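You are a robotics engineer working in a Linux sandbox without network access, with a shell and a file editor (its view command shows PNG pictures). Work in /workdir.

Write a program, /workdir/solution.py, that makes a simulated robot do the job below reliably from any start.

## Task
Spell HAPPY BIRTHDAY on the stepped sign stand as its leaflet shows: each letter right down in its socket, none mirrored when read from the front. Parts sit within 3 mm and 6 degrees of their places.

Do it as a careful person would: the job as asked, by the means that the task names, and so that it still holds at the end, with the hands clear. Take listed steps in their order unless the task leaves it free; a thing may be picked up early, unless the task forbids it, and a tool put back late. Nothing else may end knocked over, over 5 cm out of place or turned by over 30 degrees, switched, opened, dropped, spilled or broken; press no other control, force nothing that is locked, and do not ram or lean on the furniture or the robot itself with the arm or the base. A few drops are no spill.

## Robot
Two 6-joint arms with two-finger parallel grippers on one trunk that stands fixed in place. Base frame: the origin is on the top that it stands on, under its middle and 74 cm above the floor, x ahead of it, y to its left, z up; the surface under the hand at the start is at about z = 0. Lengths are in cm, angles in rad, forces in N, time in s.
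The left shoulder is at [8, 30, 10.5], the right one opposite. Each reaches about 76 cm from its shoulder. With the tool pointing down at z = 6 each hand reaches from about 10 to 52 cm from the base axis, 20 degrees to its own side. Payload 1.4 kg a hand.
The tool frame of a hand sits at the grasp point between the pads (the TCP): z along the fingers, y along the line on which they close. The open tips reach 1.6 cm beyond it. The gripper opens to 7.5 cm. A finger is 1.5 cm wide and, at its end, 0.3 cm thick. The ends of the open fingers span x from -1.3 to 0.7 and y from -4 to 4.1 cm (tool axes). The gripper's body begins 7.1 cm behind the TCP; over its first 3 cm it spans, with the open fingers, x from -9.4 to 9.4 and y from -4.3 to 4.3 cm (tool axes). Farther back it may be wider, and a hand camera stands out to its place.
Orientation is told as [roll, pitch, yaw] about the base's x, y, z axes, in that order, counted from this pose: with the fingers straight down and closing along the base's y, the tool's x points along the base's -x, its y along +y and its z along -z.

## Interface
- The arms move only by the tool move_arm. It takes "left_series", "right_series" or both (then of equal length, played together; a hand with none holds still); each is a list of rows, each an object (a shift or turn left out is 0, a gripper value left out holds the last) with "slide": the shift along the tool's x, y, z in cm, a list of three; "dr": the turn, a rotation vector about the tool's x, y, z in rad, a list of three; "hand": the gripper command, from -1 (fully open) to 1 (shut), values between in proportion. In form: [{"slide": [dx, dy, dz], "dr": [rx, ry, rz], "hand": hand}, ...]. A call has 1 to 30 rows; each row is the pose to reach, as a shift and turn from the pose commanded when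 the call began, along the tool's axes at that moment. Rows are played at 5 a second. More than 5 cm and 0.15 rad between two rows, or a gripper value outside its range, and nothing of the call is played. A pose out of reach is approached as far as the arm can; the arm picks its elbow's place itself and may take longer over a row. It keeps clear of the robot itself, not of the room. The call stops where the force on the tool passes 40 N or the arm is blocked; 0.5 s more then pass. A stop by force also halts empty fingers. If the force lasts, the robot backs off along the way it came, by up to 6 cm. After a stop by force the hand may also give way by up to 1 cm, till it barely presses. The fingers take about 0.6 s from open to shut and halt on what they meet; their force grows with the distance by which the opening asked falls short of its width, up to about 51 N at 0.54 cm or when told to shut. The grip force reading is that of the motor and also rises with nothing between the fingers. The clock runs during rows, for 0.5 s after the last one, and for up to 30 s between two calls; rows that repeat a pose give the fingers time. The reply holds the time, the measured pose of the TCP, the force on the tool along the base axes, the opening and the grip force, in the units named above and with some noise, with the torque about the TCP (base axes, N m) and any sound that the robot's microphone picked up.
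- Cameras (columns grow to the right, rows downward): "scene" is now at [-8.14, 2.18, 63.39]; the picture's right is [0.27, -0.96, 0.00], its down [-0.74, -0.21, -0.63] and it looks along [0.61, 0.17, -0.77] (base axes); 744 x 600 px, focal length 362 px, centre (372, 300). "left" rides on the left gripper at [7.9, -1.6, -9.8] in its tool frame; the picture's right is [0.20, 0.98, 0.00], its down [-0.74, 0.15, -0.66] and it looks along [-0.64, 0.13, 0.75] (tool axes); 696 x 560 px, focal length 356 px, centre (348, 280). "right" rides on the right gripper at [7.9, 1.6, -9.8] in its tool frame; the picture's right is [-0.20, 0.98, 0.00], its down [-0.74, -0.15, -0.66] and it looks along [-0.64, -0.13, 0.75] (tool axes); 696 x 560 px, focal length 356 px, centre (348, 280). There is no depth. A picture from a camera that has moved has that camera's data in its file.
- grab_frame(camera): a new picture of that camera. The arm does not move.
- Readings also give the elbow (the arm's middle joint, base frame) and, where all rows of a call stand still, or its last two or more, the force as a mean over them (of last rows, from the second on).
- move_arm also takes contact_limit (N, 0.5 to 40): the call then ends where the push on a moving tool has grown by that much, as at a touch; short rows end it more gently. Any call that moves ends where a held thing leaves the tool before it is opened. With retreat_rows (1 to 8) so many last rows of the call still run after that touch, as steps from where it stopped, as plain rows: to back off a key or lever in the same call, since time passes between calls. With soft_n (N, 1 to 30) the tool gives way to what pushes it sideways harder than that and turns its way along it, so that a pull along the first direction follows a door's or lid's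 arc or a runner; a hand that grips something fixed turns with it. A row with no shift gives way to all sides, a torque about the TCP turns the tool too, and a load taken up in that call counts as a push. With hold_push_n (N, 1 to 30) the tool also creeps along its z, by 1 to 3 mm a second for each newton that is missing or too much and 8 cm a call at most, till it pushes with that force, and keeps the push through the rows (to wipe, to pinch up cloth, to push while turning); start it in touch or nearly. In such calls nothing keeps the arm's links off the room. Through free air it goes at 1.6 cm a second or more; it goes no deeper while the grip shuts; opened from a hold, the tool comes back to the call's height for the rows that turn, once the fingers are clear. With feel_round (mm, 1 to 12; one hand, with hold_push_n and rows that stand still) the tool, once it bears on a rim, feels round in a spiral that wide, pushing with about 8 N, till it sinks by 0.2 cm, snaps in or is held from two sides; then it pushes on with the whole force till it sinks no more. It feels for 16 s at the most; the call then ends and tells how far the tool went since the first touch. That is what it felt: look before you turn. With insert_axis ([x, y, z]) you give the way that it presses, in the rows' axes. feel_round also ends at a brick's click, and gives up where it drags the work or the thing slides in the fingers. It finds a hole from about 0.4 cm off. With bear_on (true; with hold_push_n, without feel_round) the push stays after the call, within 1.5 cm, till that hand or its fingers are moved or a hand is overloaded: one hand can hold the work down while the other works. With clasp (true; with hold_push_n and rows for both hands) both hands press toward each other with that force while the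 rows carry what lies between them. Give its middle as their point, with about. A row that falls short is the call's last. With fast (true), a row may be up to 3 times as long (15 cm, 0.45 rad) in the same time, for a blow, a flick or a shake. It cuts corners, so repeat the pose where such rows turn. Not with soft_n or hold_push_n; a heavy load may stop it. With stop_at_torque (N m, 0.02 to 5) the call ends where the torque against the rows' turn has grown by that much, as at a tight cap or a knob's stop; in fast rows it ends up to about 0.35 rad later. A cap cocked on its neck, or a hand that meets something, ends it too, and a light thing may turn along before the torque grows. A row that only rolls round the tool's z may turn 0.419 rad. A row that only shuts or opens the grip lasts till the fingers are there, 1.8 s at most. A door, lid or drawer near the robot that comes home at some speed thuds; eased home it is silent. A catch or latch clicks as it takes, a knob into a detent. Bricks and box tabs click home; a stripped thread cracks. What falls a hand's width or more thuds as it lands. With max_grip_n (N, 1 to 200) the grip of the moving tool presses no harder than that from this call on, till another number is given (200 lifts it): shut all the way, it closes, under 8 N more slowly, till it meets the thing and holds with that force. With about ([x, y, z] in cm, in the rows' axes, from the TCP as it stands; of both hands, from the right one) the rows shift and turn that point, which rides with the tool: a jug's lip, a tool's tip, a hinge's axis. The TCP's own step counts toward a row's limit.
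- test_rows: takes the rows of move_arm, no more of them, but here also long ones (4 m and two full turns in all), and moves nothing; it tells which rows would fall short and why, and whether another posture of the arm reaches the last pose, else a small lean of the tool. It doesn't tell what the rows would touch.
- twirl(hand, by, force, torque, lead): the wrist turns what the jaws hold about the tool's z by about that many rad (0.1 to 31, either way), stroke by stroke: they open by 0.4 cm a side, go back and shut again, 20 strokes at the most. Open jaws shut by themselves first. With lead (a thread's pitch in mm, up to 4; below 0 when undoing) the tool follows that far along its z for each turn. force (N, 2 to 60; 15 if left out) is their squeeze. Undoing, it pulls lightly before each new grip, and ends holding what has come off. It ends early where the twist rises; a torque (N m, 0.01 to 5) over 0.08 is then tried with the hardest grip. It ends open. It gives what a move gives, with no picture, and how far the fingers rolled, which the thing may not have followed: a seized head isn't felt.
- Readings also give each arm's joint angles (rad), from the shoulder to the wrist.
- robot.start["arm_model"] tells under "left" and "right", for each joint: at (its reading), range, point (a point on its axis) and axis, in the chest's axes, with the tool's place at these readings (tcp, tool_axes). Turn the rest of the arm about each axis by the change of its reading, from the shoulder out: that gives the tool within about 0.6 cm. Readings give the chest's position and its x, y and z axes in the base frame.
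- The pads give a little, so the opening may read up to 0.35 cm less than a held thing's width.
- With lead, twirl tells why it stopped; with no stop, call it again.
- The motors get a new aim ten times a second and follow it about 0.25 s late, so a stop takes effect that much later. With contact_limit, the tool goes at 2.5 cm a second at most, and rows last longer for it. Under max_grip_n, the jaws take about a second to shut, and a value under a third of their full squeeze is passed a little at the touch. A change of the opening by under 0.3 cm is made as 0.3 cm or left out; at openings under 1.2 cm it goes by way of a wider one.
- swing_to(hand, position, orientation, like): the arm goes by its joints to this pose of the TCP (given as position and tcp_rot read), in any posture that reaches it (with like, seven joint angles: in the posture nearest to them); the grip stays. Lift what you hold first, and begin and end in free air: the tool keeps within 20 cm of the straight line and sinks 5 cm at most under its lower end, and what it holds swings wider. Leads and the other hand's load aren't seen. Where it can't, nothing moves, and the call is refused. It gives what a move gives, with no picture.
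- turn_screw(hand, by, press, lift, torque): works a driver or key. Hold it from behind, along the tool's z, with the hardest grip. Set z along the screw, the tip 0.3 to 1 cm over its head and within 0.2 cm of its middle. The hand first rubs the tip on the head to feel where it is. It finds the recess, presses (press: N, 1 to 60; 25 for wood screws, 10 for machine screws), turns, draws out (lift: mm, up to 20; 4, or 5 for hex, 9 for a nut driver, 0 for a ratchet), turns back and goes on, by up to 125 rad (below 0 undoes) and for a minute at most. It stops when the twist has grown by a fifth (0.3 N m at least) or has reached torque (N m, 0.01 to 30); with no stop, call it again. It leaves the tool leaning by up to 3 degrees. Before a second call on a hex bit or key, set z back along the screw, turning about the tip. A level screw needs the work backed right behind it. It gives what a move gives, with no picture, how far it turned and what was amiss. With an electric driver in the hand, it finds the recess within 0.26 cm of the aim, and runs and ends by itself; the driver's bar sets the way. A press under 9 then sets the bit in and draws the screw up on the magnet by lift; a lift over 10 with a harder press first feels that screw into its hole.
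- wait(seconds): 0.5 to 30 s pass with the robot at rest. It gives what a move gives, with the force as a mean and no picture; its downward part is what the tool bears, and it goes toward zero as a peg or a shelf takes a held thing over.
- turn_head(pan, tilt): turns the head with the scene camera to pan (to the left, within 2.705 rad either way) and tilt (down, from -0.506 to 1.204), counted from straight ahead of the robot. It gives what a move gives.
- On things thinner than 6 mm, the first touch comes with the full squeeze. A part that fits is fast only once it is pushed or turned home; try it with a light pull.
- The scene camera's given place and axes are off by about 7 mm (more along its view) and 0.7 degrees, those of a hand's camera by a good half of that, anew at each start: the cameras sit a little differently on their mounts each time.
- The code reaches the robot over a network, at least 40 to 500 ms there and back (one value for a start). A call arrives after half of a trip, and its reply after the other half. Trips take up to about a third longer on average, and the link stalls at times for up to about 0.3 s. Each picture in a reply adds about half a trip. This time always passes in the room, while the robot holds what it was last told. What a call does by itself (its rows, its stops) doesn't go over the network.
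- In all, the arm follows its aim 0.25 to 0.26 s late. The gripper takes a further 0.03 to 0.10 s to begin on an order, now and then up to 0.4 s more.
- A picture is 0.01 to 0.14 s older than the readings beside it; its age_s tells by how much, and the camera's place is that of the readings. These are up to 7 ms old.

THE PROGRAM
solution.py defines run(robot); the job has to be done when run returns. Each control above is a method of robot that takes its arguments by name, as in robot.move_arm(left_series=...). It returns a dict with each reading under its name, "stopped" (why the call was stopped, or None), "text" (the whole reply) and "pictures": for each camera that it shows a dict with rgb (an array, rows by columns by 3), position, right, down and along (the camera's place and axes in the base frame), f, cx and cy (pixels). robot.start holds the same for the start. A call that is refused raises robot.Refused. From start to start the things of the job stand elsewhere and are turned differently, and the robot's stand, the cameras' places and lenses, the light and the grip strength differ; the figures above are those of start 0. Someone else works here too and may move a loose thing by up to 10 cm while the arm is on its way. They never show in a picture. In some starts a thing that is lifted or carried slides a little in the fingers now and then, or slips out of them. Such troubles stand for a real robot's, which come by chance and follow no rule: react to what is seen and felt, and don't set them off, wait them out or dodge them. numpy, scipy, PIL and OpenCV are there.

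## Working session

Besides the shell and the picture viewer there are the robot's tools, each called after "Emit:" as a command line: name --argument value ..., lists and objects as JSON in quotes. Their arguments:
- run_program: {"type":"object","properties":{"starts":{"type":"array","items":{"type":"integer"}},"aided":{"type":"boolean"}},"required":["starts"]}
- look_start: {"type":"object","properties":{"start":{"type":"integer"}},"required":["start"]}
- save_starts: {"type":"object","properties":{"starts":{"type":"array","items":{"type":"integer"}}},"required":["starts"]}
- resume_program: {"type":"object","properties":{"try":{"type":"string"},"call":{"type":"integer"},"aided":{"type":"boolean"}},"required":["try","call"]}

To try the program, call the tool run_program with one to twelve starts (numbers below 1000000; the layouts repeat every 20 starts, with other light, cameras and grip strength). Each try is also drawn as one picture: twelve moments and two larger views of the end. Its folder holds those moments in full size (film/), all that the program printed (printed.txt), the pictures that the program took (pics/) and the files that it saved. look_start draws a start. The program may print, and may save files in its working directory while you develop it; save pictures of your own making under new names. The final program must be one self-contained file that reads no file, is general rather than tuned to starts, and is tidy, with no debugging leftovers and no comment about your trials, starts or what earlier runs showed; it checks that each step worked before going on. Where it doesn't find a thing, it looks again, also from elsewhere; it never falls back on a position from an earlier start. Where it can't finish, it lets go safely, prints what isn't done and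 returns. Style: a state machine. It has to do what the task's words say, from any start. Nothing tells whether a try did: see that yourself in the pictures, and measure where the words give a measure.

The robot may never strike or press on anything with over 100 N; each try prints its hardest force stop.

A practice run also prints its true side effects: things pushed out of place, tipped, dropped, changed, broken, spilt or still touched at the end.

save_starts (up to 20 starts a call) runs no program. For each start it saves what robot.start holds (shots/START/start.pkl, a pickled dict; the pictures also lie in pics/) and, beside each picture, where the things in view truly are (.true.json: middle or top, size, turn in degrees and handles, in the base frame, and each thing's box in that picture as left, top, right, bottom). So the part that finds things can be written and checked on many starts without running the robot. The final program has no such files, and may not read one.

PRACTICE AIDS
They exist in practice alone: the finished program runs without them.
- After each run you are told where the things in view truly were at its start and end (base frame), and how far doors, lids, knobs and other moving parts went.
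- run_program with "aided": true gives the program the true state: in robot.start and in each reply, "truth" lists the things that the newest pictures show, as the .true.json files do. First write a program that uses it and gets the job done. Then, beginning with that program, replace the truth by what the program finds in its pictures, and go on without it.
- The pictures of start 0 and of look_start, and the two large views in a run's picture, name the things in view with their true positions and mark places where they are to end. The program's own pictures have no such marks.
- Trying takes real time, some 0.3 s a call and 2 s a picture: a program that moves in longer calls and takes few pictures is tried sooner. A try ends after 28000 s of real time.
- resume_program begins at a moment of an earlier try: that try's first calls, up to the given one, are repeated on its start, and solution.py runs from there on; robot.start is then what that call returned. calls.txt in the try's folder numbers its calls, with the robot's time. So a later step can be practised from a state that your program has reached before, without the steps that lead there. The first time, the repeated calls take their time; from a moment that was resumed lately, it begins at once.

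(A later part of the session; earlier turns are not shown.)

Emit:
run_program --starts '[1031,1014,1093,1024,1143,1131,1126,1132]'

```text
start 1031: the program ran to its end; ended at 1003 s after 608 calls; force stops 0; side effects: none; picture: runs/043_start1031/film.png
truly, at the start (base frame, cm): birthday sign stand middle [36.9, -0.3, 3.4], turned -91.0 degrees; capital h sign letter middle [20.2, -15.1, 2.5], turned -110.0 degrees; capital a sign letter middle [32.3, 33.7, 2.5], turned 61.0 degrees; capital p sign letter middle [44.3, -20.2, 2.5], turned -179.0 degrees; capital p sign letter middle [54.2, 17.7, 2.5], turned -67.0 degrees; capital y sign letter middle [22.3, 7.2, 2.5], turned -18.0 degrees; capital b sign letter middle [30.2, -20.3, 2.5], turned -94.0 degrees; capital i sign letter middle [19.3, 17.2, 2.5], turned 151.0 degrees; capital r sign letter middle [26.7, -7.8, 2.5], turned -137.0 degrees; capital t sign letter middle [18.7, -0.3, 2.5], turned -148.0 degrees; capital h sign letter middle [36.8, -25.4, 2.5], turned 97.0 degrees; capital d sign letter middle [36.8, 26.6, 2.5], turned 75.0 degrees; capital a sign letter middle [14.9, -12.8, 2.5], turned -102.0 degrees; capital y sign letter middle [45.4, 36.4, 2.5], turned -178.0 degrees; screen panel middle [42.0, -42.0, 2.0], turned -90.0 degrees; parts rest middle [35.0, -42.0, 1.0], turned -90.0 degrees
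truly, at the end (base frame, cm): birthday sign stand middle [36.9, -0.3, 3.4], turned -91.0 degrees; capital h sign letter middle [40.4, 7.6, 8.5], turned -91.0 degrees; capital a sign letter middle [34.2, -10.3, 3.9], turned -91.0 degrees; capital p sign letter middle [40.2, -0.4, 8.5], turned -92.0 degrees; capital p sign letter middle [40.1, -4.4, 8.5], turned -92.0 degrees; capital y sign letter middle [40.0, -8.4, 8.5], turned -92.0 degrees; capital b sign letter middle [34.7, 13.7, 3.9], turned -92.0 degrees; capital i sign letter middle [34.7, 9.7, 3.9], turned 89.0 degrees; capital r sign letter middle [34.5, 5.7, 3.9], turned -91.0 degrees; capital t sign letter middle [34.5, 1.7, 3.9], turned -92.0 degrees; capital h sign letter middle [34.4, -2.3, 3.9], turned 89.0 degrees; capital d sign letter middle [34.3, -6.3, 3.9], turned -91.0 degrees; capital a sign letter middle [40.3, 3.6, 8.5], turned -91.0 degrees; capital y sign letter middle [34.1, -14.3, 3.9], turned 89.0 degrees; drawing stylus middle [25.9, -42.0, 2.1], turned -90.0 degrees
HAPPY BIRTHDAY stands on the sign.
calls 608 pictures 90 cpu 111 MB 371 (-1, -1)

start 1014: the program ran to its end; ended at 889 s after 526 calls; force stops 0; side effects: none; picture: runs/043_start1014/film.png
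truly, at the start (base frame, cm): birthday sign stand middle [37.8, 18.3, 3.4], turned -87.0 degrees; capital h sign letter middle [23.9, 0.4, 2.5], turned -75.0 degrees; capital a sign letter middle [29.0, 48.1, 2.5], turned 86.0 degrees; capital p sign letter middle [40.0, -6.6, 2.5], turned -101.0 degrees; capital p sign letter middle [44.1, 40.5, 2.5], turned -72.0 degrees; capital y sign letter middle [24.0, 27.9, 2.5], turned -149.0 degrees; capital b sign letter middle [31.6, -6.9, 2.5], turned -75.0 degrees; capital i sign letter middle [31.4, 41.1, 2.5], turned 96.0 degrees; capital r sign letter middle [26.1, 15.8, 2.5], turned -163.0 degrees; capital t sign letter middle [21.9, 6.7, 2.5], turned -144.0 degrees; capital h sign letter middle [32.2, -15.2, 2.5], turned -58.0 degrees; capital d sign letter middle [20.1, 36.6, 2.5], turned 119.0 degrees; capital a sign letter middle [24.0, -14.0, 2.5], turned -29.0 degrees; capital y sign letter middle [37.7, 45.1, 2.5], turned -59.0 degrees; screen panel middle [42.0, -27.0, 2.0], turned -90.0 degrees; eraser bar middle [33.0, -27.0, 2.8], turned 0.0 degrees
truly, at the end (base frame, cm): birthday sign stand middle [37.8, 18.3, 3.4], turned -87.0 degrees; capital h sign letter middle [40.7, 26.5, 8.5], turned -87.0 degrees; capital a sign letter middle [40.9, 22.5, 8.5], turned -87.0 degrees; capital p sign letter middle [41.3, 14.5, 8.5], turned -87.0 degrees; capital p sign letter middle [41.1, 18.5, 8.5], turned -87.0 degrees; capital y sign letter middle [35.9, 4.2, 3.9], turned 93.0 degrees; capital b sign letter middle [34.6, 32.2, 3.9], turned -88.0 degrees; capital i sign letter middle [34.8, 28.2, 3.9], turned 93.0 degrees; capital r sign letter middle [34.9, 24.2, 3.9], turned -87.0 degrees; capital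 t sign letter middle [35.2, 20.2, 3.9], turned 93.0 degrees; capital h sign letter middle [35.3, 16.2, 3.9], turned -87.0 degrees; capital d sign letter middle [35.5, 12.2, 3.9], turned -87.0 degrees; capital a sign letter middle [35.7, 8.2, 3.9], turned 93.0 degrees; capital y sign letter middle [41.5, 10.5, 8.5], turned 93.0 degrees
HAPPY BIRTHDAY stands on the sign.
calls 526 pictures 86 cpu 101 MB 371 (-1, -1)

start 1093: the program ran to its end; ended at 1457 s after 758 calls; force stops 0; side effects: none; picture: runs/043_start1093/film.png
truly, at the start (base frame, cm): birthday sign stand middle [45.4, 4.0, 3.4], turned -94.0 degrees; capital h sign letter middle [35.2, -1.8, 2.5], turned -80.0 degrees; capital a sign letter middle [32.5, 38.3, 2.5], turned 78.0 degrees; capital p sign letter middle [55.8, -18.4, 2.5], turned -154.0 degrees; capital p sign letter middle [34.3, 23.9, 2.5], turned -129.0 degrees; capital y sign letter middle [31.9, 18.9, 2.5], turned 6.0 degrees; capital b sign letter middle [42.6, -17.3, 2.5], turned -174.0 degrees; capital i sign letter middle [39.4, 32.1, 2.5], turned 122.0 degrees; capital r sign letter middle [32.3, 8.8, 2.5], turned -49.0 degrees; capital t sign letter middle [26.1, 1.6, 2.5], turned 142.0 degrees; capital h sign letter middle [45.4, -26.4, 2.5], turned -117.0 degrees; capital d sign letter middle [32.9, 29.4, 2.5], turned -46.0 degrees; capital a sign letter middle [24.8, -8.4, 2.5], turned -178.0 degrees; capital y sign letter middle [38.1, 41.2, 2.5], turned -96.0 degrees; eraser bar middle [38.0, -37.0, 2.8], turned 0.0 degrees; parts rest middle [40.0, -37.0, 1.0], turned -90.0 degrees
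truly, at the end (base frame, cm): birthday sign stand middle [45.4, 4.0, 3.4], turned -94.0 degrees; capital h sign letter middle [49.3, 11.7, 8.5], turned -94.0 degrees; capital a sign letter middle [42.2, -5.8, 3.9], turned -94.0 degrees; capital p sign letter middle [48.4, -0.2, 8.5], turned -94.0 degrees; capital p sign letter middle [48.7, 3.8, 8.5], turned -94.0 degrees; capital y sign letter middle [48.1, -4.2, 8.5], turned 85.0 degrees; capital b sign letter middle [44.0, 18.2, 3.9], turned -94.0 degrees; capital i sign letter middle [43.7, 14.2, 3.9], turned -94.0 degrees; capital r sign letter middle [43.4, 10.2, 3.9], turned -94.0 degrees; capital t sign letter middle [43.1, 6.2, 3.9], turned 86.0 degrees; capital h sign letter middle [42.8, 2.2, 3.9], turned -94.0 degrees; capital d sign letter middle [42.4, -1.8, 3.9], turned -94.0 degrees; capital a sign letter middle [49.0, 7.8, 8.5], turned 86.0 degrees; capital y sign letter middle [41.8, -9.7, 3.9], turned 86.0 degrees
HAPPY BIRTHDAY stands on the sign.
calls 758 pictures 115 cpu 118 MB 373 (-1, -1)

start 1024: the program ran to its end; ended at 1206 s after 600 calls; force stops 0; side effects: none; picture: runs/043_start1024/film.png
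truly, at the start (base frame, cm): birthday sign stand middle [35.7, 12.4, 3.4], turned -86.0 degrees; capital h sign letter middle [14.3, -0.2, 2.5], turned -85.0 degrees; capital a sign letter middle [17.0, 33.1, 2.5], turned 101.0 degrees; capital p sign letter middle [40.4, -7.9, 2.5], turned 171.0 degrees; capital p sign letter middle [44.0, 37.3, 2.5], turned -79.0 degrees; capital y sign letter middle [12.8, 11.2, 2.5], turned 47.0 degrees; capital b sign letter middle [32.9, -12.9, 2.5], turned -116.0 degrees; capital i sign letter middle [29.2, 32.7, 2.5], turned 109.0 degrees; capital r sign letter middle [25.5, 21.6, 2.5], turned -4.0 degrees; capital t sign letter middle [24.8, 2.5, 2.5], turned -137.0 degrees; capital h sign letter middle [18.7, -7.3, 2.5], turned -45.0 degrees; capital d sign letter middle [16.4, 23.8, 2.5], turned 78.0 degrees; capital a sign letter middle [11.6, -13.6, 2.5], turned -158.0 degrees; capital y sign letter middle [33.0, 41.1, 2.5], turned -79.0 degrees; screen panel middle [37.0, -32.0, 2.0], turned -90.0 degrees; parts rest middle [30.0, -32.0, 1.0], turned -90.0 degrees
truly, at the end (base frame, cm): birthday sign stand middle [35.7, 12.4, 3.4], turned -86.0 degrees; capital h sign letter middle [33.3, 10.3, 3.9], turned -86.0 degrees; capital a sign letter middle [33.8, 2.3, 3.9], turned 94.0 degrees; capital p sign letter middle [39.2, 8.7, 8.5], turned -86.0 degrees; capital p sign letter middle [39.0, 12.6, 8.5], turned -86.0 degrees; capital y sign letter middle [34.1, -1.7, 3.9], turned 94.0 degrees; capital b sign letter middle [32.3, 26.2, 3.9], turned -86.0 degrees; capital i sign letter middle [32.6, 22.2, 3.9], turned 94.0 degrees; capital r sign letter middle [32.8, 18.2, 3.9], turned -86.0 degrees; capital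 t sign letter middle [33.0, 14.3, 3.9], turned 94.0 degrees; capital h sign letter middle [38.4, 20.6, 8.5], turned -86.0 degrees; capital d sign letter middle [33.6, 6.3, 3.9], turned -86.0 degrees; capital a sign letter middle [38.7, 16.7, 8.5], turned -86.0 degrees; capital y sign letter middle [39.4, 4.6, 8.5], turned 94.0 degrees; drawing board case middle [25.7, -54.0, 1.0], turned -90.0 degrees
HAPPY BIRTHDAY stands on the sign.
calls 600 pictures 95 cpu 104 MB 373 (-1, -1)

start 1143: the program ran to its end; ended at 1104 s after 589 calls; force stops 0; side effects: none; picture: runs/043_start1143/film.png
truly, at the start (base frame, cm): birthday sign stand middle [38.9, 6.9, 3.4], turned -87.0 degrees; capital h sign letter middle [21.4, -14.6, 2.5], turned -94.0 degrees; capital a sign letter middle [17.1, 22.4, 2.5], turned 81.0 degrees; capital p sign letter middle [37.3, -20.6, 2.5], turned 174.0 degrees; capital p sign letter middle [41.8, 29.1, 2.5], turned -50.0 degrees; capital y sign letter middle [25.8, 20.0, 2.5], turned -14.0 degrees; capital b sign letter middle [36.8, -15.3, 2.5], turned -94.0 degrees; capital i sign letter middle [35.2, 30.8, 2.5], turned -179.0 degrees; capital r sign letter middle [27.0, 11.2, 2.5], turned -45.0 degrees; capital t sign letter middle [26.1, -1.8, 2.5], turned -149.0 degrees; capital h sign letter middle [43.9, -24.4, 2.5], turned -45.0 degrees; capital d sign letter middle [19.5, 15.7, 2.5], turned 129.0 degrees; capital a sign letter middle [31.3, -16.9, 2.5], turned -81.0 degrees; capital y sign letter middle [35.1, 39.1, 2.5], turned 89.0 degrees; screen panel middle [42.0, -37.0, 2.0], turned -90.0 degrees; eraser bar middle [33.0, -37.0, 2.8], turned 0.0 degrees
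truly, at the end (base frame, cm): birthday sign stand middle [38.9, 6.9, 3.4], turned -87.0 degrees; capital h sign letter middle [41.8, 15.1, 8.5], turned -87.0 degrees; capital a sign letter middle [42.0, 11.1, 8.5], turned 93.0 degrees; capital p sign letter middle [42.4, 3.1, 8.5], turned -88.0 degrees; capital p sign letter middle [42.2, 7.1, 8.5], turned -87.0 degrees; capital y sign letter middle [42.6, -0.9, 8.5], turned -87.0 degrees; capital b sign letter middle [35.8, 20.8, 3.9], turned -87.0 degrees; capital i sign letter middle [35.9, 16.8, 3.9], turned 93.0 degrees; capital r sign letter middle [36.1, 12.8, 3.9], turned -87.0 degrees; capital t sign letter middle [36.3, 8.8, 3.9], turned 93.0 degrees; capital h sign letter middle [36.5, 4.8, 3.9], turned 93.0 degrees; capital d sign letter middle [36.6, 0.8, 3.9], turned -87.0 degrees; capital a sign letter middle [36.8, -3.2, 3.9], turned -88.0 degrees; capital y sign letter middle [37.0, -7.2, 3.9], turned -87.0 degrees
HAPPY BIRTHDAY stands on the sign.
calls 589 pictures 91 cpu 107 MB 372 (-1, -1)

start 1131: the program ran to its end; ended at 1122 s after 593 calls; force stops 0; side effects: none; picture: runs/043_start1131/film.png
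truly, at the start (base frame, cm): birthday sign stand middle [36.9, -0.3, 3.4], turned -91.0 degrees; capital h sign letter middle [20.2, -15.1, 2.5], turned -110.0 degrees; capital a sign letter middle [32.3, 33.7, 2.5], turned 61.0 degrees; capital p sign letter middle [44.3, -20.2, 2.5], turned -179.0 degrees; capital p sign letter middle [54.2, 17.7, 2.5], turned -67.0 degrees; capital y sign letter middle [22.3, 7.2, 2.5], turned -18.0 degrees; capital b sign letter middle [30.2, -20.3, 2.5], turned -94.0 degrees; capital i sign letter middle [19.3, 17.2, 2.5], turned 151.0 degrees; capital r sign letter middle [26.7, -7.8, 2.5], turned -137.0 degrees; capital t sign letter middle [18.7, -0.3, 2.5], turned -148.0 degrees; capital h sign letter middle [36.8, -25.4, 2.5], turned 97.0 degrees; capital d sign letter middle [36.8, 26.6, 2.5], turned 75.0 degrees; capital a sign letter middle [14.9, -12.8, 2.5], turned -102.0 degrees; capital y sign letter middle [45.4, 36.4, 2.5], turned -178.0 degrees; screen panel middle [42.0, -42.0, 2.0], turned -90.0 degrees; parts rest middle [35.0, -42.0, 1.0], turned -90.0 degrees
truly, at the end (base frame, cm): birthday sign stand middle [36.9, -0.3, 3.4], turned -91.0 degrees; capital h sign letter middle [40.4, 7.6, 8.5], turned -91.0 degrees; capital a sign letter middle [34.2, -10.3, 3.9], turned -91.0 degrees; capital p sign letter middle [40.2, -0.4, 8.5], turned -91.0 degrees; capital p sign letter middle [40.1, -4.4, 8.5], turned -91.0 degrees; capital y sign letter middle [40.1, -8.4, 8.5], turned -91.0 degrees; capital b sign letter middle [34.7, 13.7, 3.9], turned -92.0 degrees; capital i sign letter middle [34.6, 9.7, 3.9], turned 89.0 degrees; capital r sign letter middle [34.5, 5.7, 3.9], turned -91.0 degrees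; capital t sign letter middle [34.5, 1.7, 3.9], turned -91.0 degrees; capital h sign letter middle [34.4, -2.3, 3.9], turned 89.0 degrees; capital d sign letter middle [34.3, -6.3, 3.9], turned -91.0 degrees; capital a sign letter middle [40.3, 3.6, 8.5], turned -91.0 degrees; capital y sign letter middle [34.1, -14.3, 3.9], turned 89.0 degrees; drawing stylus middle [25.9, -42.0, 2.1], turned -90.0 degrees
HAPPY BIRTHDAY stands on the sign.
calls 593 pictures 90 cpu 112 MB 371 (-1, -1)

start 1126: the program ran to its end; ended at 960 s after 591 calls; force stops 0; side effects: none; picture: runs/043_start1126/film.png
truly, at the start (base frame, cm): birthday sign stand middle [45.3, 10.4, 3.4], turned -86.0 degrees; capital h sign letter middle [24.5, 2.1, 2.5], turned -112.0 degrees; capital a sign letter middle [31.5, 43.1, 2.5], turned 5.0 degrees; capital p sign letter middle [35.0, -3.0, 2.5], turned -3.0 degrees; capital p sign letter middle [43.6, 36.3, 2.5], turned -38.0 degrees; capital y sign letter middle [34.3, 25.8, 2.5], turned -17.0 degrees; capital b sign letter middle [38.8, -10.3, 2.5], turned -142.0 degrees; capital i sign letter middle [39.0, 33.5, 2.5], turned 98.0 degrees; capital r sign letter middle [33.4, 4.2, 2.5], turned -45.0 degrees; capital t sign letter middle [22.7, 12.1, 2.5], turned -91.0 degrees; capital h sign letter middle [53.0, -20.6, 2.5], turned -111.0 degrees; capital d sign letter middle [26.4, 30.6, 2.5], turned 50.0 degrees; capital a sign letter middle [41.6, -18.6, 2.5], turned -136.0 degrees; capital y sign letter middle [37.4, 41.4, 2.5], turned -61.0 degrees; eraser bar middle [38.0, -32.0, 2.8], turned 0.0 degrees; parts rest middle [40.0, -32.0, 1.0], turned -90.0 degrees
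truly, at the end (base frame, cm): birthday sign stand middle [45.3, 10.4, 3.4], turned -86.0 degrees; capital h sign letter middle [48.0, 18.6, 8.5], turned -86.0 degrees; capital a sign letter middle [48.3, 14.6, 8.5], turned -86.0 degrees; capital p sign letter middle [48.8, 6.6, 8.5], turned -87.0 degrees; capital p sign letter middle [48.5, 10.6, 8.5], turned -86.0 degrees; capital y sign letter middle [49.1, 2.6, 8.5], turned -87.0 degrees; capital b sign letter middle [41.9, 24.2, 3.9], turned -86.0 degrees; capital i sign letter middle [42.1, 20.3, 3.9], turned 94.0 degrees; capital r sign letter middle [42.4, 16.2, 3.9], turned -86.0 degrees; capital t sign letter middle [42.7, 12.3, 3.9], turned -86.0 degrees; capital h sign letter middle [42.9, 8.2, 3.9], turned -86.0 degrees; capital d sign letter middle [43.1, 4.2, 3.9], turned -86.0 degrees; capital a sign letter middle [43.4, 0.3, 3.9], turned -87.0 degrees; capital y sign letter middle [43.7, -3.7, 3.9], turned -86.0 degrees
HAPPY BIRTHDAY stands on the sign.
calls 591 pictures 92 cpu 105 MB 374 (-1, -1)

start 1132: the program ran to its end; ended at 1091 s after 653 calls; force stops 0; side effects: none; picture: runs/043_start1132/film.png
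truly, at the start (base frame, cm): birthday sign stand middle [42.6, 21.7, 3.4], turned -95.0 degrees; capital h sign letter middle [28.5, 9.0, 2.5], turned -93.0 degrees; capital a sign letter middle [25.5, 39.1, 2.5], turned -110.0 degrees; capital p sign letter middle [46.8, 0.1, 2.5], turned -160.0 degrees; capital p sign letter middle [40.8, 48.8, 2.5], turned -27.0 degrees; capital y sign letter middle [27.8, 29.8, 2.5], turned -7.0 degrees; capital b sign letter middle [36.5, 0.2, 2.5], turned -107.0 degrees; capital i sign letter middle [32.3, 47.2, 2.5], turned 115.0 degrees; capital r sign letter middle [26.8, 25.3, 2.5], turned -9.0 degrees; capital t sign letter middle [25.7, 14.7, 2.5], turned -129.0 degrees; capital h sign letter middle [53.4, -6.9, 2.5], turned -81.0 degrees; capital d sign letter middle [38.6, 43.4, 2.5], turned 58.0 degrees; capital a sign letter middle [41.7, -5.0, 2.5], turned 166.0 degrees; capital y sign letter middle [52.7, 51.8, 2.5], turned -39.0 degrees; eraser bar middle [38.0, -22.0, 2.8], turned 0.0 degrees; parts rest middle [40.0, -22.0, 1.0], turned -90.0 degrees
truly, at the end (base frame, cm): birthday sign stand middle [42.7, 21.7, 3.4], turned -95.0 degrees; capital h sign letter middle [46.6, 29.4, 8.5], turned 85.0 degrees; capital a sign letter middle [46.3, 25.4, 8.5], turned 85.0 degrees; capital p sign letter middle [45.6, 17.4, 8.5], turned -95.0 degrees; capital p sign letter middle [45.9, 21.4, 8.5], turned -95.0 degrees; capital y sign letter middle [45.3, 13.5, 8.5], turned -95.0 degrees; capital b sign letter middle [41.3, 35.9, 3.9], turned -95.0 degrees; capital i sign letter middle [41.0, 31.9, 3.9], turned 85.0 degrees; capital r sign letter middle [40.6, 27.9, 3.9], turned -95.0 degrees; capital t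 sign letter middle [40.3, 23.9, 3.9], turned -95.0 degrees; capital h sign letter middle [40.0, 19.9, 3.9], turned -95.0 degrees; capital d sign letter middle [39.7, 15.9, 3.9], turned -95.0 degrees; capital a sign letter middle [39.3, 11.9, 3.9], turned -95.0 degrees; capital y sign letter middle [39.0, 8.0, 3.9], turned -95.0 degrees
HAPPY BIRTHDAY stands on the sign.
calls 653 pictures 97 cpu 111 MB 372 (-1, -1)
```

```bash
cd /workdir; for d in runs/043_*; do echo "== $d"; grep -E "STOP|halted|moved in|FAILED|gone|not shown|changed|divert|search|calibration|examine|no way" $d/notes.txt | cut -c1-170; done
```

```text
== runs/043_start1014
[64] calibration 16 16 2 (np.float64(0.9032445885088474), np.float64(0.000867982794765963))
[65] search [] 13 0 0
== runs/043_start1024
[69] calibration 16 16 2 (np.float64(1.3832204739387743), np.float64(0.01882670863115154))
[70] search [] 13 0 0
== runs/043_start1031
[71] calibration 16 16 2 (np.float64(0.6743921833585118), np.float64(0.008843743411605324))
[72] search [] 13 0 0
== runs/043_start1093
[65] calibration 16 16 2 (np.float64(1.3762802250200104), np.float64(0.008581029763231609))
[66] search [] 13 0 0
== runs/043_start1126
[68] calibration 16 16 2 (np.float64(1.43649109758799), np.float64(0.011209701571001311))
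[69] search [] 13 0 0
== runs/043_start1131
[71] calibration 16 16 2 (np.float64(0.19717605546212116), np.float64(0.009146798608235198))
[72] search [] 13 0 0
== runs/043_start1132
[70] calibration 16 16 2 (np.float64(1.5837803187941895), np.float64(0.0001401507524967382))
[71] search [] 13 0 0
== runs/043_start1143
[70] calibration 16 16 2 (np.float64(0.9660371665398946), np.float64(0.009034439589936445))
[71] search [] 13 0 0
```

```bash
cd /workdir; grep -E "errand" runs/043_start1093/notes.txt | cut -c1-120; cat src/s1_geometry.py src/s2_shapes.py
```

```text
[66] errand 0 H left 5 0 0.613 0.883
[105] errand 1 A left 20 1 2.497 0.982
[148] errand 2 P left 10 None 3.25 0.406
[173] errand 2 P left 6 2 1.248 0.406
[207] errand 3 P right 184 None 4.532 0.508
[237] errand 3 P right 13 3 0.459 0.508
[269] errand 4 Y right 6 4 1.54 0.967
[311] errand 5 B right 10 None 2.003 0.55
[335] errand 5 B left 10 5 0.002 0.55
[373] errand 6 I left 16 6 1.3 0.961
[485] errand 7 R left 17 7 1.353 0.305
[514] errand 8 T left 17 8 1.353 0.978
[549] errand 9 H right 18 9 1.444 0.217
[588] errand 10 D left 18 10 1.844 0.542
[625] errand 11 A left 5 11 2.077 0.984
[665] errand 12 Y left 3 None 2.057 0.949
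[694] errand 12 Y right 11 12 0.056 0.949
"""Spell HAPPY BIRTHDAY on the stepped sign stand.

The robot finds the stand from its head, calibrates both arms on it and looks for the letters.
It then takes them in the leaflet's order, lines each up with its socket by sight, presses it
home and looks whether it is down and the right way round. A letter that no hand can take
straight to its socket is first set down elsewhere. At the end the sign is read from the front.

States of the job (see Job):
    prepare -> locate -> calibrate -> search -> choose
    choose -> [inspect] -> pick -> carry -> insert or set_down -> let_go -> choose
    choose -> review -> finish -> report
    when something goes wrong: turn_head, recover, divert, and at last give_up and abandon

Lengths are in cm and angles in rad. A pose is a 4 x 4 matrix. The frame of the
stand and of a letter has x in the reading direction, y to the rear and z up.
"""
import contextlib
import functools
import itertools
import math
from collections import Counter
from dataclasses import dataclass, field, replace

import cv2
import numpy as np
from scipy.optimize import least_squares
from scipy.spatial import ConvexHull
from scipy.spatial.distance import cdist
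from scipy.spatial.transform import Rotation

# ---------------------------------------------------------------- geometry

X, Y, Z = np.eye(3)
DOWN = np.diag([-1.0, 1.0, -1.0, 1.0])


def shift(offset):
    """Pose that only translates."""
    result = np.eye(4)
    result[:3, 3] = offset
    return result


def turn(vector):
    """Pose that only rotates, by a rotation vector."""
    result = np.eye(4)
    result[:3, :3] = cv2.Rodrigues(np.asarray(vector, float))[0]
    return result


def turn_about(point, vector):
    return shift(point) @ turn(vector) @ shift(-np.asarray(point))


def from_twist(twist):
    return shift(twist[:3]) @ turn(twist[3:])


def inverse(pose):
    result = np.eye(4)
    result[:3, :3] = pose[:3, :3].T
    result[:3, 3] = -pose[:3, 3] @ pose[:3, :3]
    return result


def twist_between(start, end):
    """Shift and rotation vector from one pose to another, in the axes of the first."""
    step = inverse(start) @ end
    return np.concatenate([step[:3, 3], Rotation.from_matrix(step[:3, :3]).as_rotvec()])


def gap(start, end):
    """Distance and angle between two poses."""
    twist = twist_between(start, end)
    return np.linalg.norm(twist[:3]), np.linalg.norm(twist[3:])


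def is_near(first, second, length, angle):
    return all(np.less(gap(first, second), (length, angle)))


def from_axes(axes, origin):
    left, _, right = np.linalg.svd(np.transpose(axes))
    result = shift(origin)
    result[:3, :3] = left @ right
    return result


def level_frame(tool):
    """The frame at the TCP with x along the pads, y across them and z up."""
    return from_axes([np.cross(tool[:3, 1], Z), tool[:3, 1], Z], tool[:3, 3])


def on_table(x, y, yaw):
    return shift([x, y, 0]) @ turn(yaw * Z)


def heading(pose):
    return math.atan2(pose[1, 0], pose[0, 0])


def place(pose, points):
    return points @ pose[:3, :3].T + pose[:3, 3]


def place_balls(pose, balls):
    return np.column_stack([place(pose, balls[:, :3]), balls[:, 3]])


def unit(vectors):
    return vectors / np.maximum(np.linalg.norm(vectors, axis=-1, keepdims=True), 1e-9)


def dot(first, second):
    return (first * second).sum(-1)


# ---------------------------------------------------------------- shapes of the things

FOOT = np.array([1.6, 1.0, 0.98])       # half length, half depth, height
HALF_THICK, STROKE = 0.638, 0.393       # half thickness of a glyph, radius of its strokes
LOW, HIGH = 1.18, 4.66                  # heights between which the strokes run
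SOCKET = np.array([1.64, 1.04, 0.8])    # half length, half depth, depth
PITCH = 4.0
# Each step of the stand: its word, half length, front, rear, height, middle of the sockets.
STEPS = (('HAPPY', 10.6, 0.8, 5.8, 6.8, 3.3), ('BIRTHDAY', 16.6, -5.8, 0.8, 2.2, -2.5))
BEVEL = 0.04                            # how far inside the outer edges of the stand they appear
LEAFLET_SIZE = (21.0, 19.3, 15.3, 26.5)  # half width, depth, how far back its top lies, height
ONE_WAY = 'PBRD'                        # letters that read wrongly from behind


def bowl(right, bulge, top, bottom):
    """A stroke that leaves the stem, bends round in half an ellipse and comes back."""
    angle = np.linspace(0, math.pi, 9)
    arc = zip(right - bulge * (1 - np.sin(angle)), bottom + (top - bottom) * (1 + np.cos(angle)) / 2)
    return [(STEM[0][0], top), *arc, (STEM[0][0], bottom)]


STEM = [(-0.993, LOW), (-0.993, HIGH)]
STROKES = {
    'H': [STEM, [(0.993, LOW), (0.993, HIGH)], [(-0.99, 2.97), (0.99, 2.97)]],
    'A': [[(-1.07, LOW), (0, HIGH), (1.07, LOW)], [(-0.7, 2.16), (0.7, 2.16)]],
    'P': [STEM, bowl(1.04, 0.91, HIGH, 2.77)],
    'Y': [[(-1.09, HIGH), (0, 2.86), (1.09, HIGH)], [(0, LOW), (0, 2.86)]],
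    'B': [STEM, bowl(0.89, 0.82, HIGH, 3.22), bowl(1.05, 1.3, 3.22, LOW)],
    'I': [[(0, LOW), (0, HIGH)], [(-0.59, HIGH), (0.59, HIGH)], [(-0.59, LOW), (0.59, LOW)]],
    'R': [STEM, bowl(0.99, 0.84, HIGH, 2.86), [(-0.04, 2.86), (1.02, LOW)]],
    'T': [[(0, LOW), (0, HIGH)], [(-1.085, HIGH), (1.085, HIGH)]],
    'D': [STEM, bowl(1.09, 1.65, HIGH, LOW)],
}


class Convex:
    """A convex solid, given by its corners."""

    def __init__(self, corners):
        self.corners = np.array(corners, float)
        self.planes = np.unique(ConvexHull(self.corners).equations.round(6), axis=0)

    def distance(self, points):
        return (points @ self.planes[:, :3].T + self.planes[:, 3]).max(-1)

    def span(self, eye, points):
        """Where the rays from the eye (0) through the points (1) enter and leave."""
        rate = (points - eye) @ self.planes[:, :3].T
        cross = -(self.planes[:, :3] @ eye + self.planes[:, 3]) / np.where(rate == 0, 1e-12, rate)
        return np.where(rate < 0, cross, 0).max(1), np.where(rate >= 0, cross, 1e3).min(1)

    def cast(self, eye, points):
        enter, leave = self.span(eye, points)
        return np.where(enter < leave, enter, np.inf)


def box(low, high):
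    return Convex(list(itertools.product(*zip(low, high))))


class Glyph:
    """The coloured part of a letter: round-ended strokes, drawn out along y."""

    CELL, REACH = 0.025, 4.0

    def __init__(self, strokes):
        self.segments = np.array([pair for stroke in strokes for pair in zip(stroke, stroke[1:])], float)
        self.bounds = box([-1.6, -HALF_THICK, FOOT[2]], [1.6, HALF_THICK, HIGH + STROKE])
        self.corner = np.array([0, 3.0]) - self.REACH
        ticks = np.arange(0, 2 * self.REACH, self.CELL)
        self.grid = self.flat_distance(np.stack(np.meshgrid(ticks, ticks), -1) + self.corner)
        self.outlines = self.trace()
        angle = np.arange(12) * math.pi / 6
        ring = STROKE * np.column_stack([np.cos(angle), np.sin(angle)])
        flat = np.maximum((self.segments[:, :, None] + ring).reshape(len(self.segments), -1, 2), [-9, FOOT[2]])
        self.pieces = np.concatenate([np.insert(flat, 1, y, axis=2) for y in (-HALF_THICK, HALF_THICK)], 1)

    def flat_distance(self, points):
        nearest = np.inf
        for start, end in self.segments:
            along = np.clip((points - start) @ (end - start) / ((end - start) @ (end - start)), 0, 1)
            nearest = np.minimum(nearest, np.linalg.norm(points - start - along[..., None] * (end - start), axis=-1))
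        return np.maximum(nearest - STROKE, FOOT[2] - points[..., 1])

    def trace(self):
        """Closed runs of points on the outline of the face, each with its normals."""
        outlines = []
        for contour in cv2.findContours((self.grid < 0).astype(np.uint8), cv2.RETR_LIST, cv2.CHAIN_APPROX_NONE)[0]:
            points = contour[:, 0] * self.CELL + self.corner
            for _ in range(2):
                distance = self.flat_distance(points)
                slopes = [self.flat_distance(points + 1e-4 * axis) - distance for axis in np.eye(2)]
                normals = unit(np.column_stack(slopes))
                points = points - distance[:, None] * normals
            outlines.append((np.insert(points, 1, 0, axis=1), np.insert(normals, 1, 0, axis=1)))
        return outlines

    def look_up(self, points):
        cell = np.clip((points[..., ::2] - self.corner) / self.CELL + 0.5, 0, len(self.grid) - 1).astype(int)
        return self.grid[cell[..., 1], cell[..., 0]]

    def distance(self, points):
        flat, depth = self.look_up(points), abs(points[..., 1]) - HALF_THICK
        solid = np.where((flat > 0) & (depth > 0), np.hypot(flat, depth), np.maximum(flat, depth))
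        return np.maximum(solid, self.bounds.distance(points))

    def cast(self, eye, points):
        enter, leave = self.bounds.span(eye, points)
        marks = enter[:, None] + (leave - enter)[:, None] * np.linspace(0, 1, 24)
        inside = self.look_up(eye + marks[..., None] * (points - eye)[:, None]) < 0
        return np.where(inside & (enter < leave)[:, None], marks, np.inf).min(1)

    def edges(self, eye):
        """Rim of the glyph as seen from the eye: points, tangents and outward directions."""
        found = []
        for points, normals in self.outlines:
            facing = dot(normals, eye - points) > 0
            for y in (-1, 1):
                rim = (facing != (y * eye[1] > HALF_THICK)) & (np.arange(len(points)) % 7 == 0)
                outward = np.where(facing[rim, None], y * Y, normals[rim])
                found.append((points[rim] + y * HALF_THICK * Y, np.cross(normals[rim], Y), outward))
            for index in np.nonzero(facing != np.roll(facing, 1))[0]:
                pair, outward = points[[index - 1, index]], normals[index - 1] + normals[index]
                bulge = pair[np.argmax(pair @ outward)]
                if normals[index - 1] @ normals[index] < 0.9:
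                    bulge = np.array([bulge[0], 0, FOOT[2]]) if bulge[2] < FOOT[2] + 0.1 else None
                if bulge is not None:
                    line = bulge + np.linspace(-0.7, 0.7, 7)[:, None] * HALF_THICK * Y
                    found.append((line, np.tile(Y, (7, 1)), np.tile(outward, (7, 1))))
        points, tangents, outward = map(np.vstack, zip(*found))
        across = unit(np.cross(tangents, eye - points))
        across *= np.sign(dot(across, outward))[:, None]
        free = np.isinf(self.cast(eye, points + 0.04 * across)) & np.isinf(self.cast(eye, points + 0.15 * across))
        return points[free], tangents[free], across[free], np.zeros(free.sum(), bool)


class Wireframe:
    """Straight edges, each between a first face and a second one that lies in more shade."""

    def __init__(self, lines, spacing):
        rows = []
        for start, end, first, second, rim in lines:
            start, end = np.array(start, float), np.array(end, float)
            count = max(2, int(np.linalg.norm(end - start) / spacing[rim]))
            rows += [(start + (end - start) * (i + 1) / (count + 1), unit(end - start), first, second, rim)
                     for i in range(count)]
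        self.points, self.tangents, self.first, self.second, self.crease = map(np.array, zip(*rows))

    def edges(self, eye):
        """Edges seen from the eye: points, tangents, outward directions and which are creases."""
        sight = unit(eye - self.points)
        first, second = dot(self.first, sight), dot(self.second, sight)
        rim = (first * second < 0) & (self.crease != 'hole')
        seen = np.where(self.crease == 'plain', rim, first > 0.1)
        outward = np.where((first > 0)[:, None], self.second, self.first)
        return self.points[seen], self.tangents[seen], outward[seen], ~rim[seen]


def ring_lines(low, high, height, face, crease):
    corners = [(low[0], low[1]), (high[0], low[1]), (high[0], high[1]), (low[0], high[1])]
    sides = [side * (-1 if crease == 'hole' else 1) for side in (-Y, X, Y, -X)]
    return [((*corners[i], height), (*corners[(i + 1) % 4], height), face, sides[i], crease) for i in range(4)]


def box_lines(low, high):
    posts = [((x, y, low[2]), (x, y, high[2]), side * X, end * Y, 'plain')
             for x, side in ((low[0], -1), (high[0], 1)) for y, end in ((low[1], -1), (high[1], 1))]
    return ring_lines(low, high, high[2], Z, 'top') + ring_lines(low, high, low[2], -Z, 'plain') + posts


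@dataclass
class Shape:
    solids: list                                  # for collisions and lines of sight
    rims: dict = field(default_factory=dict)      # edge models by the colour of their surface

    def __post_init__(self):
        corners = np.vstack([getattr(solid, 'bounds', solid).corners for solid in self.solids])
        self.middle = (corners.min(0) + corners.max(0)) / 2
        self.radius = np.linalg.norm(corners - self.middle, axis=1).max()


@dataclass(eq=False)
class Body:
    shape: Shape
    pose: np.ndarray

    @property
    def middle(self):
        return place(self.pose, self.shape.middle)

    def distance(self, points):
        local = place(inverse(self.pose), points)
        return np.min([solid.distance(local) for solid in self.shape.solids], axis=0)

    def cast(self, eye, points):
        back = inverse(self.pose)
        return np.min([solid.cast(place(back, eye), place(back, points)) for solid in self.shape.solids], axis=0)


def make_letters():
    low, high = -FOOT * [1, 1, 0], FOOT
    foot, frame = box(low, high), Wireframe(box_lines(low + 0.18 * Z, high), {'top': 0.18, 'plain': 0.18})
    glyphs = {kind: Glyph(strokes) for kind, strokes in STROKES.items()}
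    return {kind: Shape([glyph, foot], {kind: glyph, 'pale': frame}) for kind, glyph in glyphs.items()}


def make_stand():
    """The shape of the stand, and the kind and seated pose of each letter in the leaflet's order."""
    solids, lines, seats = [], [], []
    for word, half, front, rear, height, row in STEPS:
        solids.append(box([-half, front, 0], [half, rear, height]))
        outline = box_lines([BEVEL - half, front + BEVEL, 0.1], [half - BEVEL, rear - BEVEL, height])
        lines += [line for line in outline if word == 'HAPPY' or min(line[0][1], line[1][1]) < 0]
        for index, kind in enumerate(word):
            middle = np.array([(index - (len(word) - 1) / 2) * PITCH, row])
            lines += ring_lines(middle - SOCKET[:2] - BEVEL / 2, middle + SOCKET[:2] + BEVEL / 2, height, Z, 'hole')
            seats.append((kind, shift([*middle, height - SOCKET[2]])))
    return Shape(solids, {'wood': Wireframe(lines, {'hole': 0.3, 'top': 0.8, 'plain': 1.0})}), seats


def make_leaflet():
    """The folded card behind the stand, from the middle of its lower front edge."""
    half, depth, ridge, height = LEAFLET_SIZE
    corners = [(x, y, z) for x in (-half, half) for y, z in ((0, 0), (depth, 0), (ridge, height))]
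    return Shape([Convex(corners)])


def resting_poses(shape):
    """Poses in which a letter rests on the table: upright, on its front, its back, either side, or its head."""
    glyph, foot = shape.solids
    planes = ConvexHull(np.vstack([glyph.pieces.reshape(-1, 3), foot.corners])).equations
    poses = [np.eye(4)]
    for side in (-Y, Y, -X, X, Z):
        near = planes[planes[:, :3] @ side > 0.85]
        plane = near[np.argmax(near[:, :3] @ [0, 0, 2.0] + near[:, 3])]
        pose = shift(-plane[3] * Z)
        pose[:3, :3] = Rotation.align_vectors([-Z], [plane[:3]])[0].as_matrix()
        poses.append(pose)
    return poses


LETTERS = make_letters()
RESTS = {kind: resting_poses(shape) for kind, shape in LETTERS.items()}
STAND, SEATS = make_stand()
LEAFLET = make_leaflet()
```

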